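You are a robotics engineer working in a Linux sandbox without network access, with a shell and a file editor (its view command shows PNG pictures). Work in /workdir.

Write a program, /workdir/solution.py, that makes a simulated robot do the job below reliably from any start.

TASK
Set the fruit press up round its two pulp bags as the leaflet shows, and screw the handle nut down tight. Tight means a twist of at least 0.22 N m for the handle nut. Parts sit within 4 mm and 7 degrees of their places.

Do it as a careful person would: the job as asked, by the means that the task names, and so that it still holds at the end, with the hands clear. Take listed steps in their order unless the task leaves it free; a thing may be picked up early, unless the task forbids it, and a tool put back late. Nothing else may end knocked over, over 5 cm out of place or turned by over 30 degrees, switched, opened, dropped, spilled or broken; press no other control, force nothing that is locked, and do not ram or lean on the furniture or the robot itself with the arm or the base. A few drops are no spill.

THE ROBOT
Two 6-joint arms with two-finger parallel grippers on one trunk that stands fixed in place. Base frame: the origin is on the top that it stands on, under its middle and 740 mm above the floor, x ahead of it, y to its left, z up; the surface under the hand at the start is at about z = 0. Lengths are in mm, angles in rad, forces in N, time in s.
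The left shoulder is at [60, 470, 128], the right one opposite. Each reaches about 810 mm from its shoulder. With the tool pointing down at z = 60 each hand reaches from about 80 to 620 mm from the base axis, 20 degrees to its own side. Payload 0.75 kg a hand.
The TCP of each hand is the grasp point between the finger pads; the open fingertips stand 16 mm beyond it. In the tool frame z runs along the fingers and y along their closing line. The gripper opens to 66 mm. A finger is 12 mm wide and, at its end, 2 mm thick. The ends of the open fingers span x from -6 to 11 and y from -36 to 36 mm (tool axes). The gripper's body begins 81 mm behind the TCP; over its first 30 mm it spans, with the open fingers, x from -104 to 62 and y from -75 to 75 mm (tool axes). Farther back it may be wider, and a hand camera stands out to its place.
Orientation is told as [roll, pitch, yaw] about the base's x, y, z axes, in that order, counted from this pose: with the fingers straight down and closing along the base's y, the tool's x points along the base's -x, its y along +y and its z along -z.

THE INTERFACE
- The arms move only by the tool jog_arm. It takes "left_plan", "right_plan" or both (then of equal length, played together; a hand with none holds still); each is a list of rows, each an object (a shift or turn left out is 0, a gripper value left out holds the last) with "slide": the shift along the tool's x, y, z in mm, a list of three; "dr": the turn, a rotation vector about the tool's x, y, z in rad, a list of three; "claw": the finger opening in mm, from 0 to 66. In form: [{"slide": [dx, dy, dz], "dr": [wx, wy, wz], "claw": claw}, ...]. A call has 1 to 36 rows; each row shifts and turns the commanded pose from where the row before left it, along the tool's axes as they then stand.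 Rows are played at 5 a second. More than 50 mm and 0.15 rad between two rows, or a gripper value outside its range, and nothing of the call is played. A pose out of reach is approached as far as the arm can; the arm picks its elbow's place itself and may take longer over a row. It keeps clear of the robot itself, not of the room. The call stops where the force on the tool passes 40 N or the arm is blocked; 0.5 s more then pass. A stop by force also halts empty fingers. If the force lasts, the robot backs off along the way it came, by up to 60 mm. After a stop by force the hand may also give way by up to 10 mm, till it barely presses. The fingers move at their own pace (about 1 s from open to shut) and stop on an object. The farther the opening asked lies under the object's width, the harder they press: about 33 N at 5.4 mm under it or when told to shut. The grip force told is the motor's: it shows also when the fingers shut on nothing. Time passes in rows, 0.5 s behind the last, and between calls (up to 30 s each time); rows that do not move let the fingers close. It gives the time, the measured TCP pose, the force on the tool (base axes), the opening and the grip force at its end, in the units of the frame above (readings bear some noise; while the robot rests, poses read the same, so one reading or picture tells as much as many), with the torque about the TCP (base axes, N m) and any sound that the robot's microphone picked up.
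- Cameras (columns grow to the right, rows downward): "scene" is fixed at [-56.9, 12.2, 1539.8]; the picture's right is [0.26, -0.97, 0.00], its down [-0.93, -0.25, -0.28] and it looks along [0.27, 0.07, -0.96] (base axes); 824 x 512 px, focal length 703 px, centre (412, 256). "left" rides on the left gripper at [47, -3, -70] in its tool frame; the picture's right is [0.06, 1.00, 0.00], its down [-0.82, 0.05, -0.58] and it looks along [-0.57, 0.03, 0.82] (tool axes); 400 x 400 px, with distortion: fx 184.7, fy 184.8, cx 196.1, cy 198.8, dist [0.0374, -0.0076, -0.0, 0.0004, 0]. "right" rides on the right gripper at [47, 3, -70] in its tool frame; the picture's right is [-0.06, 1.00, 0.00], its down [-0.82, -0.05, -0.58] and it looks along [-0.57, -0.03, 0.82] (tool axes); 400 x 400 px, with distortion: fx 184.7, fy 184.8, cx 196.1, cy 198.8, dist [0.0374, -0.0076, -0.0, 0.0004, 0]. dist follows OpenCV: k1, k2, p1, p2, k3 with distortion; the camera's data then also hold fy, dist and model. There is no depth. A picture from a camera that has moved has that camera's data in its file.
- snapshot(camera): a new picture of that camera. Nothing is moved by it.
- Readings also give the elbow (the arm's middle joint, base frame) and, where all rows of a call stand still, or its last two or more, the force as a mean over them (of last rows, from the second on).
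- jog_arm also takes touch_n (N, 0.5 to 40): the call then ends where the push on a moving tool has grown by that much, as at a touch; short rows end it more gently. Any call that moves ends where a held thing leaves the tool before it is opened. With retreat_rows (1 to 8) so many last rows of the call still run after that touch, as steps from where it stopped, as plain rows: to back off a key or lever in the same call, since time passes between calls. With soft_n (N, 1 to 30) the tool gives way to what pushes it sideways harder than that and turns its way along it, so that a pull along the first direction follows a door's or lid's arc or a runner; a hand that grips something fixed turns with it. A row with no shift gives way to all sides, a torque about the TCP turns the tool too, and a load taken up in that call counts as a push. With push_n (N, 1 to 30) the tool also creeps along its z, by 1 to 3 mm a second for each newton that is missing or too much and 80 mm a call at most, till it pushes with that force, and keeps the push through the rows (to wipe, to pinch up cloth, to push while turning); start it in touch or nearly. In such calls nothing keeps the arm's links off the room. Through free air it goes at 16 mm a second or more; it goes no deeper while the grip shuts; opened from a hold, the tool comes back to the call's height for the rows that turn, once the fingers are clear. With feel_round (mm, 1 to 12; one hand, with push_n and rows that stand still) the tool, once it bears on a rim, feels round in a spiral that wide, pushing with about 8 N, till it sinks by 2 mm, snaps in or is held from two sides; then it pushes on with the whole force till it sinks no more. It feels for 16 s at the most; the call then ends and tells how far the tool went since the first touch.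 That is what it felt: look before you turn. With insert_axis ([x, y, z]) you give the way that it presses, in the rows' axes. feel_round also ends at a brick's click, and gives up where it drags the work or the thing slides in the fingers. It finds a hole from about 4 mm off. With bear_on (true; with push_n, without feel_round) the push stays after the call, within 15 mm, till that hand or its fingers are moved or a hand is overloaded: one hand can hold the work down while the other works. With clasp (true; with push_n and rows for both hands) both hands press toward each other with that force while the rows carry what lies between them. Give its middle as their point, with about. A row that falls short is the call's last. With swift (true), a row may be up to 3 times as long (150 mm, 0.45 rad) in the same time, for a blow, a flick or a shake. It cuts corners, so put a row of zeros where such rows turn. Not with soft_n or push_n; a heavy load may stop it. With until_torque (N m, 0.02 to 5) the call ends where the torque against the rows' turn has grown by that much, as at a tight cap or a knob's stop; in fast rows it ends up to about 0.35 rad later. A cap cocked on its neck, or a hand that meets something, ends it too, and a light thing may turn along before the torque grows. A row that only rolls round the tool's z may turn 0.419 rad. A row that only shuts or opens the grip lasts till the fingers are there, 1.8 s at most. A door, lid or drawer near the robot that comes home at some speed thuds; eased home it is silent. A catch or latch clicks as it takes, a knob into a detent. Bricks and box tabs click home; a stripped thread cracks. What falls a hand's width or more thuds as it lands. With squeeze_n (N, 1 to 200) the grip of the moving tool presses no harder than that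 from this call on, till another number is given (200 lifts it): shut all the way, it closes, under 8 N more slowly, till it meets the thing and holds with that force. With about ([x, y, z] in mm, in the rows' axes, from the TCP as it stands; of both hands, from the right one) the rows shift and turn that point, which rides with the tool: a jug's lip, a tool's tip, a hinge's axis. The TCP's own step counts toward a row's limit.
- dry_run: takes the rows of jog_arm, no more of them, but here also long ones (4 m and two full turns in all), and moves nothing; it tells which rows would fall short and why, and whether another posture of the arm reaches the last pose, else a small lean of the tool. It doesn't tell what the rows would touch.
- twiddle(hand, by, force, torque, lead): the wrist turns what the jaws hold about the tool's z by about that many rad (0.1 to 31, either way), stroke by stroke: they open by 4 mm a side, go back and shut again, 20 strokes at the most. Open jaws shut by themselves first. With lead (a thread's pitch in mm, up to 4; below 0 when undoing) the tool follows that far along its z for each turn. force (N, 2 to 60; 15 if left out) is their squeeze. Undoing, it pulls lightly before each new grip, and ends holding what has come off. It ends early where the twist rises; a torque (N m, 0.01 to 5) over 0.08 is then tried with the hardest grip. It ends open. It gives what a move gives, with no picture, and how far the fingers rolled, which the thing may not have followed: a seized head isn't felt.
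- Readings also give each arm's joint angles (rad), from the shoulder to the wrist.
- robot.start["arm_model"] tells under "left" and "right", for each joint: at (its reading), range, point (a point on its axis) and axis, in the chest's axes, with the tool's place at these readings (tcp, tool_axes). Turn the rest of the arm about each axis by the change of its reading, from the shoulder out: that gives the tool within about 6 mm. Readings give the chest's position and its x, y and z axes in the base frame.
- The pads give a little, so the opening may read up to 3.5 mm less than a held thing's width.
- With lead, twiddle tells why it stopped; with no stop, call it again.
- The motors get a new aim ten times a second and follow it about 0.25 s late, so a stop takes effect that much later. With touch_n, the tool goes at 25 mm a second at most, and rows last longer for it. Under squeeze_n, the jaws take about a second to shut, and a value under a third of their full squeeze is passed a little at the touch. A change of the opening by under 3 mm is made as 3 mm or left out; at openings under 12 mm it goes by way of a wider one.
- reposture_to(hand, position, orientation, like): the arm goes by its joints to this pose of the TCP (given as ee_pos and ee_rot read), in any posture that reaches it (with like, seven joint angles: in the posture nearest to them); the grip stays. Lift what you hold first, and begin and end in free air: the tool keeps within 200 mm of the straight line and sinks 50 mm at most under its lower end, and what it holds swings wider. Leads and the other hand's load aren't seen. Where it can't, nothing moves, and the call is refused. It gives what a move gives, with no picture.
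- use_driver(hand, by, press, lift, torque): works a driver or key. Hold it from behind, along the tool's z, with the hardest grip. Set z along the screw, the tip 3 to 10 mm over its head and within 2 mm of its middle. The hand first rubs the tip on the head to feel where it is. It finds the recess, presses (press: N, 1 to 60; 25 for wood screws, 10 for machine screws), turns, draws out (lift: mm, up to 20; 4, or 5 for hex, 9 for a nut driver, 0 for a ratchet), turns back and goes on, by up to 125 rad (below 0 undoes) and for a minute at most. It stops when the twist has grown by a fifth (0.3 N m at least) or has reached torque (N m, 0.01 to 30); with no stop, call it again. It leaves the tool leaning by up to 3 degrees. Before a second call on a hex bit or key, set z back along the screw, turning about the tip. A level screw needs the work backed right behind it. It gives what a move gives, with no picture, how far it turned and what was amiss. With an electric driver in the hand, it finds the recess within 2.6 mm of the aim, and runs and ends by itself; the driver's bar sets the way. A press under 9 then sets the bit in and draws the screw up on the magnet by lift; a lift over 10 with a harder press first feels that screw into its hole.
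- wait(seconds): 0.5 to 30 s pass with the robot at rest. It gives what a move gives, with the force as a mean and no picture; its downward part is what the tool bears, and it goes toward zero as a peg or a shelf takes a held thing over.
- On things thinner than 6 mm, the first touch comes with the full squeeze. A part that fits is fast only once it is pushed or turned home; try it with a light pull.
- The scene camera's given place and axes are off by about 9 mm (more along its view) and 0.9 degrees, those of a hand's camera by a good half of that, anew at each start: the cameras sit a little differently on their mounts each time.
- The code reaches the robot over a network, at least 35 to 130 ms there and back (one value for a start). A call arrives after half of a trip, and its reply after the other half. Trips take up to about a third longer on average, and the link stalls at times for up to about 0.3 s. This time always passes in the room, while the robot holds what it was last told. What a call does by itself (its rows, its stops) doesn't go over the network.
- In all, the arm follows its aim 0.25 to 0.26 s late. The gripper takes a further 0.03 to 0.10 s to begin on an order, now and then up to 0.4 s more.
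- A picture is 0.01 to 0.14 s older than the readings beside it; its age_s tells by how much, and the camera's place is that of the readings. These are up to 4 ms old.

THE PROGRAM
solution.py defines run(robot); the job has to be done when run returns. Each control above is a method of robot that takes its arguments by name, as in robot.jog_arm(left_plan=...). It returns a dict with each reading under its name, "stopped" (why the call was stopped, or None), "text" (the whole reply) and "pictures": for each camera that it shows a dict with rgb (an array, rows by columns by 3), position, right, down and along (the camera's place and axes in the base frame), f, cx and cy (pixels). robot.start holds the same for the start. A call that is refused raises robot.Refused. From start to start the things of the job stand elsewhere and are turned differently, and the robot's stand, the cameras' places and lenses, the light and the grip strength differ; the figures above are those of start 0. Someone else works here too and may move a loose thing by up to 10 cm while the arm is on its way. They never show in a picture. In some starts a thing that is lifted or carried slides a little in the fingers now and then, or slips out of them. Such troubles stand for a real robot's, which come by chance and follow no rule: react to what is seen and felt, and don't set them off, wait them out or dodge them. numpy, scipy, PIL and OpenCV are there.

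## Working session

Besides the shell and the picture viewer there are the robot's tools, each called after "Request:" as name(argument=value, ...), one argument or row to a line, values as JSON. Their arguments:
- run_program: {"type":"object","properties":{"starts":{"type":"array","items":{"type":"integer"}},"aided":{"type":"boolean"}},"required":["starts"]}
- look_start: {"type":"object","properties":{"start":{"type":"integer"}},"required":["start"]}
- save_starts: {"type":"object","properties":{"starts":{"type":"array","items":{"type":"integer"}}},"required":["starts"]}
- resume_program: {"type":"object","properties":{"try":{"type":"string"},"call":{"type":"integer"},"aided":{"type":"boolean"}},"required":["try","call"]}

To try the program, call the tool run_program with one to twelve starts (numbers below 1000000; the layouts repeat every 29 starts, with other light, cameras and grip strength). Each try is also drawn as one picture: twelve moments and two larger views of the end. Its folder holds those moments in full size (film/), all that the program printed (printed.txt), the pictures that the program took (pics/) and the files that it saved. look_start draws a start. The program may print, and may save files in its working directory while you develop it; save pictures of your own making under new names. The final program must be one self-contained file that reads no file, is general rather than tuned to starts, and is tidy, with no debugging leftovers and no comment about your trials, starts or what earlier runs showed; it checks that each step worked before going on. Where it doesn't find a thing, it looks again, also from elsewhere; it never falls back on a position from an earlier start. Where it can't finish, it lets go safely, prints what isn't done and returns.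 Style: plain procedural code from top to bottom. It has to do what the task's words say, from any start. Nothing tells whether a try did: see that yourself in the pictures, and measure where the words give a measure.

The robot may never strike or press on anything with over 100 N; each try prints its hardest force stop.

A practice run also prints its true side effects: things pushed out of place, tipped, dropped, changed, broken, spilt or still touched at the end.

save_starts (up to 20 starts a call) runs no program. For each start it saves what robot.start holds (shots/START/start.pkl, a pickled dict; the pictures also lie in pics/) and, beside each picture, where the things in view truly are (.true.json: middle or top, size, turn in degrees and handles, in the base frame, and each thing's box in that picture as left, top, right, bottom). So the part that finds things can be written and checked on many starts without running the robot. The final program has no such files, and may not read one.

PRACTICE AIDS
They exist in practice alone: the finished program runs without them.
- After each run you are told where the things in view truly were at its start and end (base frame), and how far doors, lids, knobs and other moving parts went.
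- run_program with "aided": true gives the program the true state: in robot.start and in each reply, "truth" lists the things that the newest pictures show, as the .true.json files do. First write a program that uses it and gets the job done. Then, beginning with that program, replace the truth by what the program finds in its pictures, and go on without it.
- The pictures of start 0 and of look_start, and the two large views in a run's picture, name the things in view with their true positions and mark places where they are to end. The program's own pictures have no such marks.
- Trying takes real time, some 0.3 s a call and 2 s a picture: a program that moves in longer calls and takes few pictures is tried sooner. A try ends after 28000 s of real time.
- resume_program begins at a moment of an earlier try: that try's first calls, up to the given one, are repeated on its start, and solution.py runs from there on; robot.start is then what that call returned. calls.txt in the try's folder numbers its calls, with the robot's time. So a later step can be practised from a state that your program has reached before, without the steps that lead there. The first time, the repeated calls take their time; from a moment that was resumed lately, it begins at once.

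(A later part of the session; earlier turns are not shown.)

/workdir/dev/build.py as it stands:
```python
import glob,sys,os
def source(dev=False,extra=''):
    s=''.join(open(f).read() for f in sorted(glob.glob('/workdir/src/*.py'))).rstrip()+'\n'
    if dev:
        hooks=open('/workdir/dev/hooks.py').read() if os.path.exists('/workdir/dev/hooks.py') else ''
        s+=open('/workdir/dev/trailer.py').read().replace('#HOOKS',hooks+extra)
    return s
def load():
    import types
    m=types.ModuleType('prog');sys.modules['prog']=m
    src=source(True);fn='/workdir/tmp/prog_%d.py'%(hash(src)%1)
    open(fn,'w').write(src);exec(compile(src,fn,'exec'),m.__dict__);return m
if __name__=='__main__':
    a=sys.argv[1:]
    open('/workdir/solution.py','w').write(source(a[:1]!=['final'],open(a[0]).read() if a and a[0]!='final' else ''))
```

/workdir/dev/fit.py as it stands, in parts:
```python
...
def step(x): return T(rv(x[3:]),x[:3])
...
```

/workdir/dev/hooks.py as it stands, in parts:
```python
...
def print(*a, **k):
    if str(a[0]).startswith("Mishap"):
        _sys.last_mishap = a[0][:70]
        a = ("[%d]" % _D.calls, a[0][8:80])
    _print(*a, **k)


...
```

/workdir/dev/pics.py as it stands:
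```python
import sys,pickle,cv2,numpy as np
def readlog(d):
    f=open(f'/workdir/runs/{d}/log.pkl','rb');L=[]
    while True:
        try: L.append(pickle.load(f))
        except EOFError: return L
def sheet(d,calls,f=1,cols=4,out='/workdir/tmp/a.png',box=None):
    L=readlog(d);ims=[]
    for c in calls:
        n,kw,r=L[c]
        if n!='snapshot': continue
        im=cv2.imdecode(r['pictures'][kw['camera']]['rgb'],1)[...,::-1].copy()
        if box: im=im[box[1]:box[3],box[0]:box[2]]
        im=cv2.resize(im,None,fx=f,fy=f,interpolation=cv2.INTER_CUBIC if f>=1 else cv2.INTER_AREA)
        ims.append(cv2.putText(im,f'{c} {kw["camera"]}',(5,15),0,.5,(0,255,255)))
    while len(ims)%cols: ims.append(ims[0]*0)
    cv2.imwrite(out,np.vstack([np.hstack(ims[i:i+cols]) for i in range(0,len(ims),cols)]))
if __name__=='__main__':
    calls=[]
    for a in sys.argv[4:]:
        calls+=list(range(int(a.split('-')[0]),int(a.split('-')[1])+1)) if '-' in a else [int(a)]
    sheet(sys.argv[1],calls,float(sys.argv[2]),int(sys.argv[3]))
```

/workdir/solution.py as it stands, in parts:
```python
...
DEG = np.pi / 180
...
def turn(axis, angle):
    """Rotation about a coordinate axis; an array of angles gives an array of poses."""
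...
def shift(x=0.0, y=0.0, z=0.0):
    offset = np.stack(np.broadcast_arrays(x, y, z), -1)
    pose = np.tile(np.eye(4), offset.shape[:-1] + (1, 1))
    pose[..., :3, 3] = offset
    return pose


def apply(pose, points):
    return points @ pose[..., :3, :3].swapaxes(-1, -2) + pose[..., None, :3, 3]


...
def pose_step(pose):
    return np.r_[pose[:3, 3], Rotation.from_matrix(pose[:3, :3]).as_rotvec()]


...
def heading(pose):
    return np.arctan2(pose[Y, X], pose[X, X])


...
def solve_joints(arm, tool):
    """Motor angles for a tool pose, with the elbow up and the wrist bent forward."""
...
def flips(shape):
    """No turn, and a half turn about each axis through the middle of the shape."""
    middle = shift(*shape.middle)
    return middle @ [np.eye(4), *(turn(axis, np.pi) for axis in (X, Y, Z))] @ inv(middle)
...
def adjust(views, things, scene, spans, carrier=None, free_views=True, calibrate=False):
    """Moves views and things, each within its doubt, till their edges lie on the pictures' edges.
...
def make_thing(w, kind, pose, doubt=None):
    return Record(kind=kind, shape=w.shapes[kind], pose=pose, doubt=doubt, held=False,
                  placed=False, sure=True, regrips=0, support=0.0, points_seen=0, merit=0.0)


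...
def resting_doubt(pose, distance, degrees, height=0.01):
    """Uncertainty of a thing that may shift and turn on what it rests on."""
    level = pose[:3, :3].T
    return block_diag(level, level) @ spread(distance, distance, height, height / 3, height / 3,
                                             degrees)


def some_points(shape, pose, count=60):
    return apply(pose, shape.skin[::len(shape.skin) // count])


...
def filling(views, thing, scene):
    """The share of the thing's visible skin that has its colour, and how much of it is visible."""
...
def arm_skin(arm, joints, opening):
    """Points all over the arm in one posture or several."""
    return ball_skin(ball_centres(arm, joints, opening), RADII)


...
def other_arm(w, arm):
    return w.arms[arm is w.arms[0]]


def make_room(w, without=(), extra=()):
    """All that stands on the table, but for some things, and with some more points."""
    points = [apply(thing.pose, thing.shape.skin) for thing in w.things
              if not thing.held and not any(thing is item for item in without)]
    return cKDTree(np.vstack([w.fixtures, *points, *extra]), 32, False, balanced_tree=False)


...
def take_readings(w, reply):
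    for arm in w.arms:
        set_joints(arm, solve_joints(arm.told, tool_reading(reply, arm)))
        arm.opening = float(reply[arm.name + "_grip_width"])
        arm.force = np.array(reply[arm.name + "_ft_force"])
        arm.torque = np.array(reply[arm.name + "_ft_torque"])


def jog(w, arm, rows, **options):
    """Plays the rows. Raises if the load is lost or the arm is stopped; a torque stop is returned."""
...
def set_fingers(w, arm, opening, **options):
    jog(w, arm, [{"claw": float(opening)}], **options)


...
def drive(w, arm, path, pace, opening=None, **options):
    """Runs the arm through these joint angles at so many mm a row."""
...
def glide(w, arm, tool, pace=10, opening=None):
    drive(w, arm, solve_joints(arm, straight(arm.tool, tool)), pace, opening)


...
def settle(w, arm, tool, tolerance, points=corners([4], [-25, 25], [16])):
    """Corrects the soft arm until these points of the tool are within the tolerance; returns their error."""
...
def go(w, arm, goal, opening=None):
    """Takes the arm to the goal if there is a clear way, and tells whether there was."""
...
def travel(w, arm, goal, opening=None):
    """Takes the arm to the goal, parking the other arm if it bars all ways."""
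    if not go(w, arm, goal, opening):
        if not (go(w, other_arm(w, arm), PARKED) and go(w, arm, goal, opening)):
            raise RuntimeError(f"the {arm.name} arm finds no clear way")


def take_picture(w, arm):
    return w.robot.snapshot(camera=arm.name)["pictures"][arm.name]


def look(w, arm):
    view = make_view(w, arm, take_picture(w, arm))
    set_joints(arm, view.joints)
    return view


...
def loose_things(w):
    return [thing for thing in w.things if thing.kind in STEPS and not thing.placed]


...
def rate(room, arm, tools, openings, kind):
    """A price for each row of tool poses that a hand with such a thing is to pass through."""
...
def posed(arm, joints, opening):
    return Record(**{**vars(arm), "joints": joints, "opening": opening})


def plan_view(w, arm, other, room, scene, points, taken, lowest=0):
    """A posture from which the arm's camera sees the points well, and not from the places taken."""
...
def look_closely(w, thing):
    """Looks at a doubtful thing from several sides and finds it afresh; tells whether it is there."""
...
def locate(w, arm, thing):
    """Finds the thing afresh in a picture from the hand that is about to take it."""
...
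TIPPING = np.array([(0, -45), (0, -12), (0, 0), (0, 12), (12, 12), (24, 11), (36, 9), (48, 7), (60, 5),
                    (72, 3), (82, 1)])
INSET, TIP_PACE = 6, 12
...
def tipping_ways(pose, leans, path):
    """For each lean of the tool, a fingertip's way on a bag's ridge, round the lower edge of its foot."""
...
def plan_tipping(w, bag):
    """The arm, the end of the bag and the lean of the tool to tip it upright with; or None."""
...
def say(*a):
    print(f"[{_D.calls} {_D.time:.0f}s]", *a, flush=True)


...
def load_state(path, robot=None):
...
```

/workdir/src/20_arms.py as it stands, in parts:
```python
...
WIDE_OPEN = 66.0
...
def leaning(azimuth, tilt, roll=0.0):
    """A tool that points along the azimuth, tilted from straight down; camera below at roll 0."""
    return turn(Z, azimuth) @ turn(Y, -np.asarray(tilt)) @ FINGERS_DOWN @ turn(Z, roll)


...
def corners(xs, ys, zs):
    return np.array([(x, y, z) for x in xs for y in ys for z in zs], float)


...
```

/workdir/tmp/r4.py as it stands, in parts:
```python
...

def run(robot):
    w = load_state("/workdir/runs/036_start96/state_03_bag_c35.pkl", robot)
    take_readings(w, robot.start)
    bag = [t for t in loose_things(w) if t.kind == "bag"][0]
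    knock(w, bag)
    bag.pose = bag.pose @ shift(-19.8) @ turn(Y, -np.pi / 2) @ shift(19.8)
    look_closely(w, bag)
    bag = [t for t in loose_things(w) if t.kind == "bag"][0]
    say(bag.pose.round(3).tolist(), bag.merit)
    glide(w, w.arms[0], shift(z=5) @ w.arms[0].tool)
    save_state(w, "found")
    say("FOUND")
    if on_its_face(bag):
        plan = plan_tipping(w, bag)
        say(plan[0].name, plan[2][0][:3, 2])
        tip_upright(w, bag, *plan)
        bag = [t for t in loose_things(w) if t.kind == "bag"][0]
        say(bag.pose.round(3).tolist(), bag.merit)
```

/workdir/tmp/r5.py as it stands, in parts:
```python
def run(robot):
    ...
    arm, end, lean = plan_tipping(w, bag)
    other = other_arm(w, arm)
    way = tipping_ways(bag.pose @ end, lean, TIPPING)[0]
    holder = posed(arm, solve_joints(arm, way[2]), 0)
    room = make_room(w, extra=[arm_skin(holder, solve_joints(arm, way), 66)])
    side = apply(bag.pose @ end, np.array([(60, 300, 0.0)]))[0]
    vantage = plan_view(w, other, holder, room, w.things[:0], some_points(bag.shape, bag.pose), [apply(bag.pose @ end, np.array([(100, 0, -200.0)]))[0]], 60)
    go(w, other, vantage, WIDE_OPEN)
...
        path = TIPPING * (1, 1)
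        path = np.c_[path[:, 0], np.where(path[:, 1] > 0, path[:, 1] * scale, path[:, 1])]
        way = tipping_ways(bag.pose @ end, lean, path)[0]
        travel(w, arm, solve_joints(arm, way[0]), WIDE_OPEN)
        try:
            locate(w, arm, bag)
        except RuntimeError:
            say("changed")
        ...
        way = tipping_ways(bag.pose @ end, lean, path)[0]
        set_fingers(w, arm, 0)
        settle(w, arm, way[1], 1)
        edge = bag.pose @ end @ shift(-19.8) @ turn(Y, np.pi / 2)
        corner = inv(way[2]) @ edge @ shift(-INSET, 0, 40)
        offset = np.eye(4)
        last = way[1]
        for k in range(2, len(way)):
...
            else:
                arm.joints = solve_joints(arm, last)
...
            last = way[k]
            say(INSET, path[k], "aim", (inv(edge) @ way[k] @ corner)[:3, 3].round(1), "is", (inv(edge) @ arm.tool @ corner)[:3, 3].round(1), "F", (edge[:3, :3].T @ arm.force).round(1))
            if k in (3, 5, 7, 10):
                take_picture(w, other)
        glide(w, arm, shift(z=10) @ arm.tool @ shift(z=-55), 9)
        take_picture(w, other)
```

```bash
cd /workdir && python - <<'EOF'
import sys
sys.path.insert(0,'dev'); from ed import *
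s=open('tmp/r5.py').read()
s=s.replace("for INSET, scale in ((11, 1.8), (15, 2.6), (9, 2.6)):","for INSET, scale, push in ((11, 0.0, 10), (11, 0.5, None), (15, 0, 20)):")
s=s.replace("""            arm.joints = solve_joints(arm, last)
            drive(w, arm, solve_joints(arm, way[k:k + 1]), 4)
""","""            if k == 3 and push:
                jog(w, arm, [{}] * 5, push_n=push)
            else:
                arm.joints = solve_joints(arm, last)
                drive(w, arm, solve_joints(arm, way[k:k + 1]), 4, **({"push_n": push} if push and 3 < k < 9 else {}))
""")
s=s.replace("        arm.joints = solve_joints(arm, last)\n        glide","        glide")
open('tmp/r5.py','w').write(s)
EOF
python dev/build.py tmp/r5.py && python -c "import ast;ast.parse(open('solution.py').read())"
```

```text
(no output)
```

Request:
resume_program(
  try="037_start96",
  call=187,
)

```text
start 96: the program ran to its end; ended at 494 s after 61 calls; force stops 0; side effects: none; picture: runs/039_start96/film.png
truly, at the start (base frame, mm): press base middle [400.0, 92.0, 124.0], turned -91.0 degrees; cage floor middle [325.0, 325.0, 12.0], turned -90.0 degrees; oak stave middle [411.0, 521.0, 60.0], turned -50.0 degrees; oak stave middle [621.0, 580.0, 60.0], turned 176.0 degrees; oak stave middle [511.0, 258.0, 68.0], turned 58.0 degrees; oak stave middle [633.0, 494.0, 60.0], turned -65.0 degrees; oak stave middle [544.0, 505.0, 68.0], turned -90.0 degrees; oak stave middle [438.0, 275.0, 60.0], turned -45.0 degrees; oak stave middle [145.0, 348.0, 60.0], turned -32.0 degrees; oak stave middle [548.0, 613.0, 60.0], turned 9.0 degrees; cage hoop middle [269.0, 554.0, 9.0], turned 64.0 degrees; pulp bag middle [639.0, 112.0, 46.0], turned -134.0 degrees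; half-moon board middle [344.0, -228.0, 20.0], turned 96.0 degrees; press block middle [169.0, -65.0, 17.0], turned 12.0 degrees; pulp bag middle [521.0, -157.0, 46.0], turned -59.0 degrees; half-moon board middle [487.0, -391.0, 20.0], turned 112.0 degrees
truly, at the end (base frame, mm): press base middle [400.0, 92.0, 124.0], turned -91.0 degrees; cage floor middle [405.0, 92.0, 62.0], turned -92.0 degrees; oak stave middle [411.0, 521.0, 60.0], turned -50.0 degrees; oak stave middle [621.0, 580.0, 60.0], turned 176.0 degrees; oak stave middle [511.0, 258.0, 68.0], turned 58.0 degrees; oak stave middle [633.0, 494.0, 60.0], turned -65.0 degrees; oak stave middle [544.0, 505.0, 68.0], turned -90.0 degrees; oak stave middle [438.0, 275.0, 60.0], turned -45.0 degrees; oak stave middle [145.0, 348.0, 60.0], turned -32.0 degrees; oak stave middle [548.0, 613.0, 60.0], turned 9.0 degrees; cage hoop middle [269.0, 554.0, 9.0], turned 64.0 degrees; pulp bag middle [83.0, 202.0, 21.0], turned -114.0 degrees; half-moon board middle [344.0, -228.0, 20.0], turned 96.0 degrees; pulp bag middle [375.0, 91.0, 102.0], turned 89.0 degrees; half-moon board middle [487.0, -391.0, 20.0], turned 112.0 degrees; press block middle [326.0, -435.0, 17.0], turned -15.0 degrees
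[8 438s] 11 [0. 0.] aim [-11.  -0.  40.] is [-11.6  -0.2  40.6] F [1.3 0.4 3.3]
[9 440s] 11 [0. 0.] aim [-11.  -0.  40.] is [-11.6  -0.3  40.4] F [ 1.5  1.9 12.9]
[11 441s] 11 [12.  0.] aim [-2.4 -0.  41.4] is [-8.5 -0.3 40.2] F [-4.1  4.  13.7]
[12 442s] 11 [24.  0.] aim [ 6.2 -0.  41. ] is [ 0.9 -0.4 40.1] F [-3.5  4.4 16. ]
[14 444s] 11 [36.  0.] aim [14.6 -0.  38.8] is [10.4 -0.5 38.5] F [-2.6  3.1 15.4]
[15 445s] 11 [48.  0.] aim [22.4  0.  34.9] is [23.6 -0.5 36.4] F [ 1.6  1.3 13.1]
[17 446s] 11 [60.  0.] aim [29.1  0.  29.5] is [34.8 -0.5 30.8] F [ 4.7  0.6 10.5]
[18 447s] 11 [72.  0.] aim [34.6 -0.  22.8] is [37.   1.4 21.4] F [0.3 1.  4.4]
[19 448s] 11 [82.  0.] aim [38.1  0.  16.5] is [37.6  1.3 13.6] F [-1.7  1.9  0.8]
[27 460s] 11 [0. 0.] aim [-11.   0.  40.] is [-10.5  -0.5  41.6] F [1.  0.4 0.5]
[28 460s] 11 [0. 6.] aim [-11.   0.  34.] is [-10.7  -0.6  39.2] F [ 0.9  1.7 11.2]
[30 462s] 11 [12.  6.] aim [-3.7  0.  35.5] is [-5.5 -0.4 39.3] F [-4.2  3.   7.7]
[31 463s] 11 [24.   5.5] aim [ 4.  0. 36.] is [ 3.4 -0.2 37.5] F [-1.8  1.3 -0.3]
[33 464s] 11 [36.   4.5] aim [12.   0.  35.2] is [11.4 -0.5 36.4] F [-1.5  2.1  1. ]
[34 466s] 11 [48.   3.5] aim [19.8  0.  32.6] is [18.9 -0.4 34.5] F [-2.7  1.7  1. ]
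[36 467s] 11 [60.   2.5] aim [27.   0.  28.3] is [26.2 -0.5 29.8] F [-2.6  1.5 -0.8]
[37 468s] 11 [72.   1.5] aim [33.2  0.  22.4] is [32.5 -0.9 24. ] F [-3.3  0.2  0.8]
[38 469s] 11 [82.   0.5] aim [37.6  0.  16.4] is [36.9 -1.1 18.4] F [-2.8  1.7  1.1]
[47 481s] 15 [0 0] aim [-15.   0.  40.] is [-15.8   0.2  40.1] F [ 0.  -0.8  1.6]
[48 483s] 15 [0 0] aim [-15.   0.  40.] is [-15.9  -0.1  39.7] F [ 1.8  4.8 23. ]
[50 484s] 15 [12  0] aim [-6.4 -0.  42.2] is [-15.8  -0.2  39.7] F [-5.6  8.2 24.7]
[51 486s] 15 [24  0] aim [ 2.6  0.  42.6] is [-6.8  0.1 40.1] F [-5.9  8.5 27.3]
[53 487s] 15 [36  0] aim [11.4  0.  41.2] is [ 6.3 -0.4 39.9] F [-1.7  6.2 26.8]
[54 488s] 15 [48  0] aim [19.7  0.  37.9] is [19.7 -0.7 38.9] F [ 3.5  3.4 26.3]
[56 490s] 15 [60  0] aim [27.1  0.  33. ] is [34.4  0.2 30. ] F [2.7 0.8 4.1]
[57 491s] 15 [72  0] aim [33.4  0.  26.6] is [29.8  0.8 16.6] F [0.2 1.6 2.5]
[58 492s] 15 [82  0] aim [37.5  0.  20.4] is [31.1  0.6  9.8] F [-1.8  1.4 -0.7]
[61 494s] END cpu 1 MB 121
```

```bash
cd /workdir && python dev/pics.py 039_start96 1 4 10 13 16 20 22 49 52 55 59 61 29 32
```

```text
(no output)
```

View /workdir/tmp/a.png

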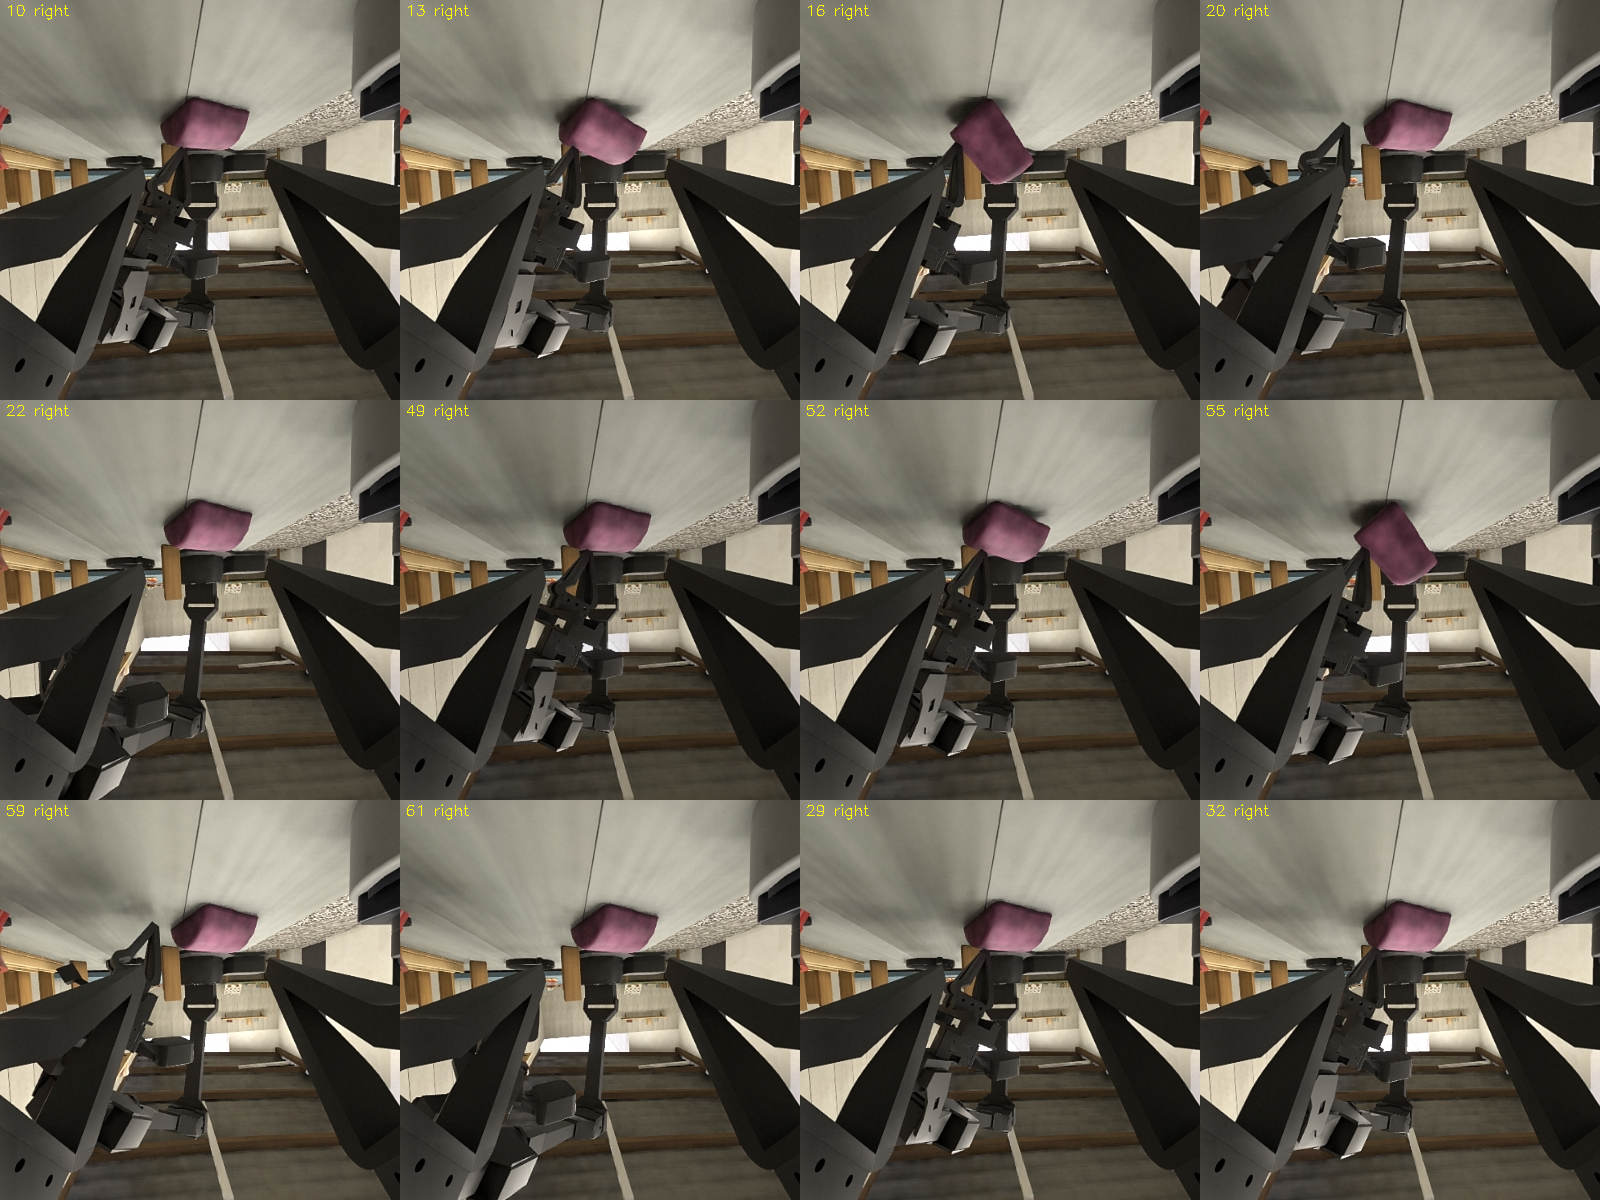

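```bash
cd /workdir && grep -n "def leaning" -A8 src/20_arms.py && python - <<'EOF'
s=open('tmp/r4.py').read()
knock=s[:s.index("def run(robot)")]
open('tmp/r6.py','w').write(knock+'''
def stroke(edge, tilt, roll, inset, angles, ups):
    tips = edge @ turn(Y, angles * DEG) @ shift(-inset, 0, 40 + ups)
    tool = turn(Z, heading(edge)) @ leaning(np.pi, tilt * DEG, roll * DEG)
    ends = corners((-1, 9), (-1.5, 1.5), [16])
    heights = apply(tool, ends)[:, Z]
    low = ends[heights < heights.min() + 0.5].mean(0)
    return shift(*tips[:, :3, 3].T) @ tool @ shift(*-low)


def run(robot):
    w = load_state("/workdir/runs/037_start96/state_found.pkl", robot)
    take_readings(w, robot.start)
    bag = [t for t in loose_things(w) if t.kind == "bag"][0]
    arm, end, lean = plan_tipping(w, bag)
    other = other_arm(w, arm)
    way = tipping_ways(bag.pose @ end, lean, TIPPING)[0]
    holder = posed(arm, solve_joints(arm, way[2]), 0)
    room = make_room(w, extra=[arm_skin(holder, solve_joints(arm, way), 66)])
    vantage = plan_view(w, other, holder, room, w.things[:0], some_points(bag.shape, bag.pose), [apply(bag.pose @ end, np.array([(100, 0, -200.0)]))[0]], 60)
    go(w, other, vantage, WIDE_OPEN)
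    for tilt, rolls, inset, push, last, still, pace in VARIANTS:
        angles, ups = np.r_[0, 0, np.linspace(0, last, 8)], np.r_[45, 12, np.zeros(8)]
        ends = flips(bag.shape)[:2]
        end = max(ends, key=lambda e: (bag.pose @ e @ shift(z=-46))[X, 3])
        edge = bag.pose @ end @ shift(-19.8) @ turn(Y, np.pi / 2)
        prices = [rate(make_room(w, [bag]), arm, stroke(edge, tilt, r, inset, angles, ups)[None], np.zeros(1), None)[0] for r in rolls]
        roll = rolls[int(np.argmin(prices))]
        if np.isinf(min(prices)):
            say("no way", tilt, rolls)
            continue
        way = stroke(edge, tilt, roll, inset, angles, ups)
        travel(w, arm, solve_joints(arm, way[0]), WIDE_OPEN)
        try:
            locate(w, arm, bag)
        except RuntimeError:
            look_closely(w, bag)
            bag = [t for t in loose_things(w) if t.kind == "bag"][0]
            go(w, other, vantage, WIDE_OPEN)
            say("refound", bag.pose[:3, 3])
            end = max(ends, key=lambda e: (bag.pose @ e @ shift(z=-46))[X, 3])
            travel(w, arm, solve_joints(arm, stroke(bag.pose @ end @ shift(-19.8) @ turn(Y, np.pi / 2), tilt, roll, inset, angles, ups)[0]))
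        end = max(ends, key=lambda e: (bag.pose @ e @ shift(z=-46))[X, 3])
        edge = bag.pose @ end @ shift(-19.8) @ turn(Y, np.pi / 2)
        way = stroke(edge, tilt, roll, inset, angles, ups)
        corner = inv(way[2]) @ edge @ shift(-inset, 0, 40)
        tell = lambda tag: say(tag, "is", (inv(edge) @ arm.tool @ corner)[:3, 3].round(1), "F", (edge[:3, :3].T @ arm.force).round(1))
        set_fingers(w, arm, 0)
        settle(w, arm, way[1], 1)
        glide(w, arm, way[2], 4)
        jog(w, arm, [{}] * 5, push_n=push)
        say("---", tilt, roll, inset, push, last, still)
        tell("pressed")
        rows = [{"slide": step[:3].tolist()} for a, b in zip(way[2:], way[3:]) for step in [pose_step(inv(a) @ b) / pace] * pace]
        jog(w, arm, rows + [{}] * still, push_n=push)
        tell("drawn")
        take_picture(w, other)
        glide(w, arm, shift(z=10) @ arm.tool @ shift(z=-55), 9)
        view = look(w, other)
        lying = make_thing(w, "bag", bag.pose)
        stood = []
        for x in range(-40, 11, 10):
            pose = edge @ shift(x + 19.8)
            trial = make_thing(w, "bag", pose, resting_doubt(pose, 6, 8, 0.7))
            adjust([view], [trial], [trial], (10, 6, 3, 2), free_views=False)
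            stood.append((trial.support * filling([view], trial, [])[0], x, trial.pose))
        merit, x, pose = max(stood, key=lambda s: s[0])
        say("STANDS" if merit > 0.4 else "lies", round(merit, 2), (inv(edge) @ pose)[:3, 3].round())
        if merit > 0.4:
            bag.pose = pose
            travel(w, arm, solve_joints(arm, shift(z=90) @ arm.tool))
            knock(w, bag)
            bag.pose = bag.pose @ shift(-19.8) @ turn(Y, -np.pi / 2) @ shift(19.8)


VARIANTS = [(35, (90, -90), 11, 11, 55, 6, 2), (35, (0, 180), 9, 11, 55, 6, 2), (45, (90, -90), 11, 11, 62, 6, 2), (45, (0, 180), 9, 11, 62, 6, 2),
            (30, (90, -90), 11, 11, 72, 3, 1)]
''')
EOF
python dev/build.py tmp/r6.py && python -c "import ast;ast.parse(open('solution.py').read())"
```

```text
64:def leaning(azimuth, tilt, roll=0.0):
65-    """A tool that points along the azimuth, tilted from straight down; camera below at roll 0."""
66-    return turn(Z, azimuth) @ turn(Y, -np.asarray(tilt)) @ FINGERS_DOWN @ turn(Z, roll)
67-
68-
69-def finger_section(z):
70-    """A finger's extent at this z of the tool: from and to along x, and outward from its pad."""
71-    return [np.interp(z, [-62, -42, -25, -4, 16], values) for values in (
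72-        [-31, -23, -15.5, -8, -1], [31, 23, 17.3, 13.1, 9.1], [4, 4, 2, 0, 0],
```

Request:
resume_program(
  try="037_start96",
  call=187,
)

```text
start 96: the program ran to its end; ended at 504 s after 45 calls; force stops 0; side effects: none; picture: runs/040_start96/film.png
truly, at the start (base frame, mm): press base middle [400.0, 92.0, 124.0], turned -91.0 degrees; cage floor middle [325.0, 325.0, 12.0], turned -90.0 degrees; oak stave middle [411.0, 521.0, 60.0], turned -50.0 degrees; oak stave middle [621.0, 580.0, 60.0], turned 176.0 degrees; oak stave middle [511.0, 258.0, 68.0], turned 58.0 degrees; oak stave middle [633.0, 494.0, 60.0], turned -65.0 degrees; oak stave middle [544.0, 505.0, 68.0], turned -90.0 degrees; oak stave middle [438.0, 275.0, 60.0], turned -45.0 degrees; oak stave middle [145.0, 348.0, 60.0], turned -32.0 degrees; oak stave middle [548.0, 613.0, 60.0], turned 9.0 degrees; cage hoop middle [269.0, 554.0, 9.0], turned 64.0 degrees; pulp bag middle [639.0, 112.0, 46.0], turned -134.0 degrees; half-moon board middle [344.0, -228.0, 20.0], turned 96.0 degrees; press block middle [169.0, -65.0, 17.0], turned 12.0 degrees; pulp bag middle [521.0, -157.0, 46.0], turned -59.0 degrees; half-moon board middle [487.0, -391.0, 20.0], turned 112.0 degrees
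truly, at the end (base frame, mm): press base middle [400.0, 92.0, 124.0], turned -91.0 degrees; cage floor middle [405.0, 92.0, 62.0], turned -92.0 degrees; oak stave middle [411.0, 521.0, 60.0], turned -50.0 degrees; oak stave middle [621.0, 580.0, 60.0], turned 176.0 degrees; oak stave middle [511.0, 258.0, 68.0], turned 58.0 degrees; oak stave middle [633.0, 494.0, 60.0], turned -65.0 degrees; oak stave middle [544.0, 505.0, 68.0], turned -90.0 degrees; oak stave middle [438.0, 275.0, 60.0], turned -45.0 degrees; oak stave middle [145.0, 348.0, 60.0], turned -32.0 degrees; oak stave middle [548.0, 613.0, 60.0], turned 9.0 degrees; cage hoop middle [269.0, 554.0, 9.0], turned 64.0 degrees; pulp bag middle [84.0, 195.0, 21.0], turned -104.0 degrees; half-moon board middle [344.0, -228.0, 20.0], turned 96.0 degrees; press block middle [169.0, -65.0, 17.0], turned 12.0 degrees; pulp bag middle [375.0, 91.0, 102.0], turned 89.0 degrees; half-moon board middle [487.0, -391.0, 20.0], turned 112.0 degrees
[8 437s] --- 35 -90 11 11 55 6
[8 437s] pressed is [-10.8  -0.5  40.1] F [ 3.2  0.6 12.7]
[9 441s] drawn is [25.7 -0.4 31.2] F [ 4.9 -1.7 10.6]
[12 444s] lies 0.05 [ -8. -13.  -0.]
[19 458s] --- 35 0 9 11 55 6
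[19 458s] pressed is [-8.9 -1.3 39.8] F [ 2.   0.4 12.5]
[20 462s] drawn is [27.5 -1.3 31.8] F [ 3.5 -1.  12.9]
[23 465s] lies 0.05 [ -6. -12.  -0.]
[23 465s] no way 45 (90, -90)
[30 476s] --- 45 0 9 11 62 6
[30 476s] pressed is [-9.3  0.1 39.9] F [ 4.1 -0.3 14.6]
[31 481s] drawn is [30.3  4.4 22.2] F [ 3.5 -2.   4.8]
[34 483s] lies 0.05 [-10.  -9.  -0.]
[41 499s] --- 30 -90 11 11 72 3
[41 499s] pressed is [-10.2  -0.4  39.5] F [ 2.1  0.9 13.2]
[42 501s] drawn is [28.   3.1 10.8] F [-0.3  0.1  0.6]
[45 504s] lies 0.05 [-12. -12.  -1.]
[45 504s] END cpu 2 MB 121
```

```bash
cd /workdir && python dev/pics.py 040_start96 1 4 10 21 32 43 12 23 34 45
```

```text
(no output)
```

View /workdir/tmp/a.png

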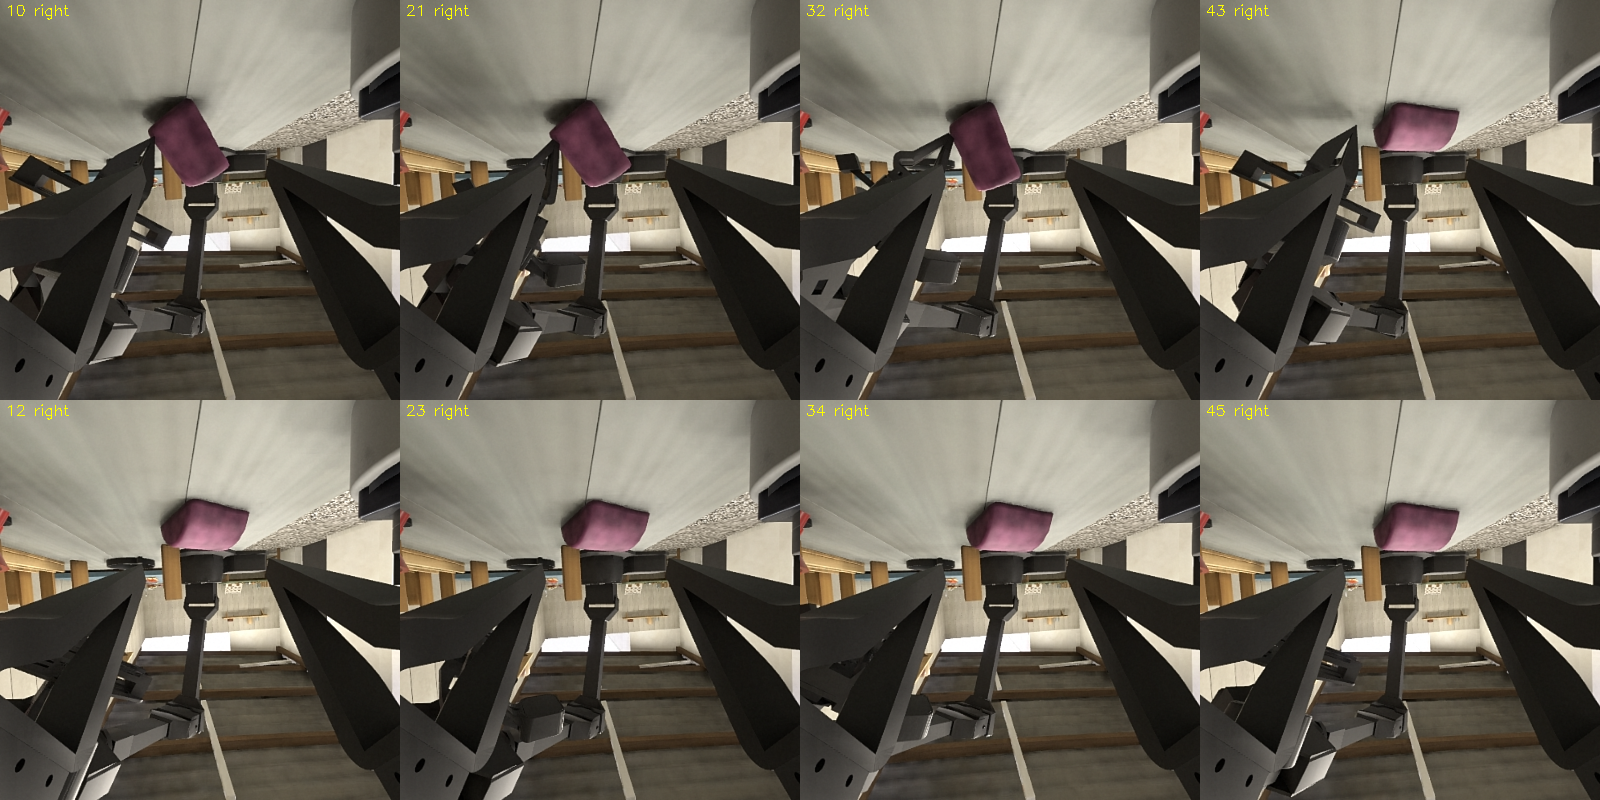

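```bash
cd /workdir && python - <<'EOF'
s=open('tmp/r6.py').read()
s=s.replace("""    tool = turn(Z, heading(edge)) @ leaning(np.pi, tilt * DEG, roll * DEG)
    ends = corners((-1, 9), (-1.5, 1.5), [16])
    heights = apply(tool, ends)[:, Z]
""","""    tool = turn(Z, heading(edge)) @ leaning(np.pi, np.interp(angles, (0, angles.max()), tilt) * DEG, roll * DEG)
    ends = corners((-1, 9), (-1.5, 1.5), [16])
    heights = apply(tool[0], ends)[:, Z]
""")
s=s.replace("""rows = [{"slide": step[:3].tolist()} for""","""rows = [{"slide": step[:3].tolist(), "dr": step[3:].tolist()} for""")
s=s[:s.index("VARIANTS = ")]+"""VARIANTS = [((45, 45), (0, 180), 11, 12, 80, 4, 2), ((25, 58), (0, 180), 11, 11, 80, 4, 2), ((52, 52), (0, 180), 11, 14, 84, 4, 2), ((20, 50), (90, -90), 12, 11, 80, 4, 2),
            ((45, 45), (0, 180), 13, 14, 80, 2, 1)]
"""
open('tmp/r6.py','w').write(s)
EOF
python dev/build.py tmp/r6.py && python -c "import ast;ast.parse(open('solution.py').read())"
```

```text
(no output)
```

Request:
resume_program(
  try="037_start96",
  call=187,
)

```text
start 96: the program ran to its end; ended at 423 s after 1 calls; force stops 0; side effects: none; picture: runs/041_start96/film.png
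truly, at the start (base frame, mm): press base middle [400.0, 92.0, 124.0], turned -91.0 degrees; cage floor middle [325.0, 325.0, 12.0], turned -90.0 degrees; oak stave middle [411.0, 521.0, 60.0], turned -50.0 degrees; oak stave middle [621.0, 580.0, 60.0], turned 176.0 degrees; oak stave middle [511.0, 258.0, 68.0], turned 58.0 degrees; oak stave middle [633.0, 494.0, 60.0], turned -65.0 degrees; oak stave middle [544.0, 505.0, 68.0], turned -90.0 degrees; oak stave middle [438.0, 275.0, 60.0], turned -45.0 degrees; oak stave middle [145.0, 348.0, 60.0], turned -32.0 degrees; oak stave middle [548.0, 613.0, 60.0], turned 9.0 degrees; cage hoop middle [269.0, 554.0, 9.0], turned 64.0 degrees; pulp bag middle [639.0, 112.0, 46.0], turned -134.0 degrees; half-moon board middle [344.0, -228.0, 20.0], turned 96.0 degrees; press block middle [169.0, -65.0, 17.0], turned 12.0 degrees; pulp bag middle [521.0, -157.0, 46.0], turned -59.0 degrees; half-moon board middle [487.0, -391.0, 20.0], turned 112.0 degrees
truly, at the end (base frame, mm): press base middle [400.0, 92.0, 124.0], turned -91.0 degrees; cage floor middle [405.0, 92.0, 62.0], turned -92.0 degrees; oak stave middle [411.0, 521.0, 60.0], turned -50.0 degrees; oak stave middle [621.0, 580.0, 60.0], turned 176.0 degrees; oak stave middle [511.0, 258.0, 68.0], turned 58.0 degrees; oak stave middle [633.0, 494.0, 60.0], turned -65.0 degrees; oak stave middle [544.0, 505.0, 68.0], turned -90.0 degrees; oak stave middle [438.0, 275.0, 60.0], turned -45.0 degrees; oak stave middle [145.0, 348.0, 60.0], turned -32.0 degrees; oak stave middle [548.0, 613.0, 60.0], turned 9.0 degrees; cage hoop middle [269.0, 554.0, 9.0], turned 64.0 degrees; pulp bag middle [99.0, 195.0, 21.0], turned -112.0 degrees; half-moon board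 middle [344.0, -228.0, 20.0], turned 96.0 degrees; press block middle [169.0, -65.0, 17.0], turned 12.0 degrees; pulp bag middle [375.0, 91.0, 102.0], turned 89.0 degrees; half-moon board middle [487.0, -391.0, 20.0], turned 112.0 degrees
[1 423s] no way (45, 45) (0, 180)
[1 423s] no way (25, 58) (0, 180)
[1 423s] no way (52, 52) (0, 180)
[1 423s] no way (20, 50) (90, -90)
[1 423s] no way (45, 45) (0, 180)
[1 423s] END cpu 1 MB 121
```

```bash
cd /workdir && cat > tmp/g2.py <<'EOF'
import sys;sys.path.insert(0,'dev')
import build,numpy as np
m=build.load();globals().update({k:v for k,v in vars(m).items() if not k.startswith('__')})
w=load_state("runs/037_start96/state_found.pkl")
bag=[t for t in loose_things(w) if t.kind=="bag"][0]
room=make_room(w,[bag])
def stroke(edge, az,tilt, roll, inset, angles, ups):
    tips = edge @ turn(Y, angles * DEG) @ shift(-inset, 0, 40 + ups)
    tool = turn(Z, heading(edge)) @ leaning(az*DEG, np.interp(angles, (0, angles.max()), tilt) * DEG, roll * DEG)
    ends = corners((-1, 9), (-1.5, 1.5), [16])
    heights = apply(tool[0], ends)[:, Z]
    low = ends[heights < heights.min() + 0.5].mean(0)
    return shift(*tips[:, :3, 3].T) @ tool @ shift(*-low)
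angles, ups = np.r_[0, 0, np.linspace(0, 80, 8)], np.r_[45, 12, np.zeros(8)]
for e,end in enumerate(flips(bag.shape)[:2]):
  edge = bag.pose @ end @ shift(-19.8) @ turn(Y, np.pi / 2)
  for arm in w.arms:
    for tilt in ((45,45),(25,58),(52,52)):
      ok=[]
      for az in range(135,226,15):
        for roll in (0,90,180,270):
          p=rate(room,arm,stroke(edge,az,tilt,roll,11,angles,ups)[None],np.zeros(1),None)[0]
          if np.isfinite(p): ok.append((az,roll,round(float(p),1)))
      print(e,edge[:3,3].round(),arm.name,tilt,ok)
EOF
timeout 300 python tmp/g2.py
```

```text
0 [143. 180.   1.] left (45, 45) [(135, 90, 0.2), (135, 180, 1.0), (135, 270, 0.2), (150, 0, 2.7), (150, 180, 4.6), (165, 0, 3.2), (210, 0, 0.1), (225, 0, 0.3), (225, 90, 0.0), (225, 180, 3.9), (225, 270, 0.0)]
0 [143. 180.   1.] left (25, 58) [(225, 90, 3.9)]
0 [143. 180.   1.] left (52, 52) [(135, 270, 3.6), (225, 90, 0.0)]
0 [143. 180.   1.] right (45, 45) [(135, 0, 0.0), (135, 90, 0.0), (135, 180, 0.9), (135, 270, 1.3), (150, 0, 0.6), (150, 180, 4.8)]
0 [143. 180.   1.] right (25, 58) []
0 [143. 180.   1.] right (52, 52) [(135, 0, 3.2), (135, 90, 4.8)]
1 [ 58. 214.   1.] left (45, 45) [(135, 0, 3.3), (135, 90, 3.9), (150, 0, 0.6), (150, 90, 0.6), (150, 180, 0.7), (165, 0, 0.1), (165, 90, 0.1), (165, 180, 0.1), (180, 0, 0.0), (180, 90, 0.0), (180, 180, 0.0), (180, 270, 0.0), (195, 0, 0.0), (195, 90, 0.0), (195, 180, 0.0), (195, 270, 0.0), (210, 0, 0.0), (210, 90, 0.0), (210, 180, 0.0), (210, 270, 0.0), (225, 0, 0.4), (225, 90, 0.0), (225, 180, 0.0), (225, 270, 0.0)]
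1 [ 58. 214.   1.] left (25, 58) [(150, 0, 3.0), (150, 90, 4.9), (165, 0, 1.5), (165, 90, 3.7), (180, 0, 0.7), (180, 90, 3.0), (180, 270, 4.8), (195, 0, 0.3), (195, 90, 2.5), (195, 270, 2.6), (210, 0, 0.5), (210, 90, 2.5), (210, 270, 2.5), (225, 0, 1.0), (225, 90, 2.5), (225, 270, 2.5)]
1 [ 58. 214.   1.] left (52, 52) [(150, 0, 1.3), (150, 90, 1.4), (150, 180, 6.9), (165, 0, 0.5), (165, 90, 0.6), (165, 180, 6.0), (180, 0, 0.2), (180, 90, 0.2), (180, 180, 5.6), (180, 270, 0.3), (195, 0, 0.0), (195, 90, 0.0), (195, 180, 5.4), (195, 270, 0.0), (210, 0, 0.2), (210, 90, 0.0), (210, 180, 5.4), (210, 270, 0.0), (225, 0, 0.7), (225, 90, 0.0), (225, 180, 5.4), (225, 270, 0.0)]
1 [ 58. 214.   1.] right (45, 45) []
1 [ 58. 214.   1.] right (25, 58) []
1 [ 58. 214.   1.] right (52, 52) []
```

```bash
cd /workdir && sed -i 's/end = max(ends, key/end = min(ends, key/' tmp/r6.py && python dev/build.py tmp/r6.py && python -c "import ast;ast.parse(open('solution.py').read())"
```

```text
(no output)
```

Request:
resume_program(
  try="037_start96",
  call=187,
)

```text
start 96: the program ran to its end; ended at 540 s after 49 calls; force stops 1, the hardest at 44 N; side effects: none; picture: runs/042_start96/film.png
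truly, at the start (base frame, mm): press base middle [400.0, 92.0, 124.0], turned -91.0 degrees; cage floor middle [325.0, 325.0, 12.0], turned -90.0 degrees; oak stave middle [411.0, 521.0, 60.0], turned -50.0 degrees; oak stave middle [621.0, 580.0, 60.0], turned 176.0 degrees; oak stave middle [511.0, 258.0, 68.0], turned 58.0 degrees; oak stave middle [633.0, 494.0, 60.0], turned -65.0 degrees; oak stave middle [544.0, 505.0, 68.0], turned -90.0 degrees; oak stave middle [438.0, 275.0, 60.0], turned -45.0 degrees; oak stave middle [145.0, 348.0, 60.0], turned -32.0 degrees; oak stave middle [548.0, 613.0, 60.0], turned 9.0 degrees; cage hoop middle [269.0, 554.0, 9.0], turned 64.0 degrees; pulp bag middle [639.0, 112.0, 46.0], turned -134.0 degrees; half-moon board middle [344.0, -228.0, 20.0], turned 96.0 degrees; press block middle [169.0, -65.0, 17.0], turned 12.0 degrees; pulp bag middle [521.0, -157.0, 46.0], turned -59.0 degrees; half-moon board middle [487.0, -391.0, 20.0], turned 112.0 degrees
truly, at the end (base frame, mm): press base middle [400.0, 92.0, 124.0], turned -91.0 degrees; cage floor middle [405.0, 92.0, 62.0], turned -92.0 degrees; oak stave middle [411.0, 521.0, 60.0], turned -50.0 degrees; oak stave middle [621.0, 580.0, 60.0], turned 176.0 degrees; oak stave middle [511.0, 258.0, 68.0], turned 58.0 degrees; oak stave middle [633.0, 494.0, 60.0], turned -65.0 degrees; oak stave middle [544.0, 505.0, 68.0], turned -90.0 degrees; oak stave middle [438.0, 275.0, 60.0], turned -45.0 degrees; oak stave middle [145.0, 348.0, 60.0], turned -32.0 degrees; oak stave middle [548.0, 613.0, 60.0], turned 9.0 degrees; cage hoop middle [269.0, 554.0, 9.0], turned 64.0 degrees; pulp bag middle [118.0, 194.0, 21.0], turned -106.0 degrees; half-moon board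 middle [344.0, -228.0, 20.0], turned 96.0 degrees; pulp bag middle [375.0, 91.0, 102.0], turned 89.0 degrees; half-moon board middle [487.0, -391.0, 20.0], turned 112.0 degrees; press block middle [326.0, -435.0, 17.0], turned -15.0 degrees
[8 436s] --- (45, 45) 0 11 12 80 4
[8 436s] pressed is [-11.4   0.9  40.7] F [ 3.8 -3.5 11.5]
[9 440s] drawn is [23.4  3.   1.4] F [ 0.4  1.1 -0.2]
[12 443s] lies 0.04 [-19.  10.  -0.]
[19 455s] --- (25, 58) 0 11 11 80 4
[19 455s] pressed is [-10.9   1.3  40. ] F [ 3.1 -0.7  8.6]
[20 459s] drawn is [17.1  7.4 -1.3] F [ 7.3 -3.5 13.1]
[23 462s] lies 0.03 [-24.   7.  -0.]
[42 520s] refound [163.34 183.43  20.51]
[48 537s] --- (52, 52) 0 11 14 84 4
[48 537s] pressed is [-22.8   9.3  40.2] F [ 1.3  1.9 16.9]
[49 540s] CRASH Traceback (most recent call last):
  File "solution.py", line 3081, in run
    _run(_Proxy(robot))
    ~~~~^^^^^^^^^^^^^^^
  File "solution.py", line 3051, in run
    jog(w, arm, rows + [{}] * still, push_n=push)
    ~~~^^^^^^^^^^^^^^^^^^^^^^^^^^^^^^^^^^^^^^^^^^
  File "solution.py", line 2898, in g
    r = f(*a, **k)
  File "solution.py", line 1353, in jog
    raise RuntimeError(f"the {arm.name} arm was {stop.split(';')[0]}")
RuntimeError: the left arm was stopped in row 12 (left hand): the force on the tool passed its limit at 44 N (the readings are from after the stop)

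[49 540s] END cpu 7 MB 208
```

```bash
cd /workdir && python - <<'EOF'
s=open('tmp/r6.py').read()
s=s.replace("for tilt, rolls, inset, push, last, still, pace in VARIANTS:","for tilt, rolls, inset, push, last, still, pace, extra in VARIANTS:")
s=s.replace("""        jog(w, arm, rows + [{}] * still, push_n=push)
""","""        if pace == 0:
            rows = [{"slide": step[:3].tolist()} for a, b in ((2, 3), (3, 5), (5, 9)) for step in [pose_step(inv(way[a]) @ way[b])]]
        down = inv(way[-1])[:3, :3] @ edge[:3, :3] @ np.array([extra[0], 0, extra[1]])
        try:
            jog(w, arm, rows + [{"slide": down.tolist()}] * still, push_n=push)
        except RuntimeError as e:
            say(e)
""").replace("[pose_step(inv(a) @ b) / pace]","[pose_step(inv(a) @ b) / max(pace, 1)]")
s=s.replace("""        say("---", tilt, roll, inset, push, last, still)""","""        say("---", tilt, roll, inset, push, last, still, pace, extra)""")
s=s[:s.index("VARIANTS = ")]+"""VARIANTS = [((45, 45), (90, -90), 12, 11, 60, 8, 2, (-1.5, -1.5)), ((45, 45), (0, 180), 11, 11, 56, 7, 2, (-2, -2)),
            ((35, 35), (90, -90), 11, 12, 58, 1, 0, (22, -18)), ((40, 40), (90, -90), 12, 10, 54, 2, 2, (-8, -12)), ((30, 30), (0, 180), 10, 13, 55, 1, 0, (25, -12))]
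"""
open('tmp/r6.py','w').write(s)
EOF
python dev/build.py tmp/r6.py && python -c "import ast;ast.parse(open('solution.py').read())"
```

```text
(no output)
```

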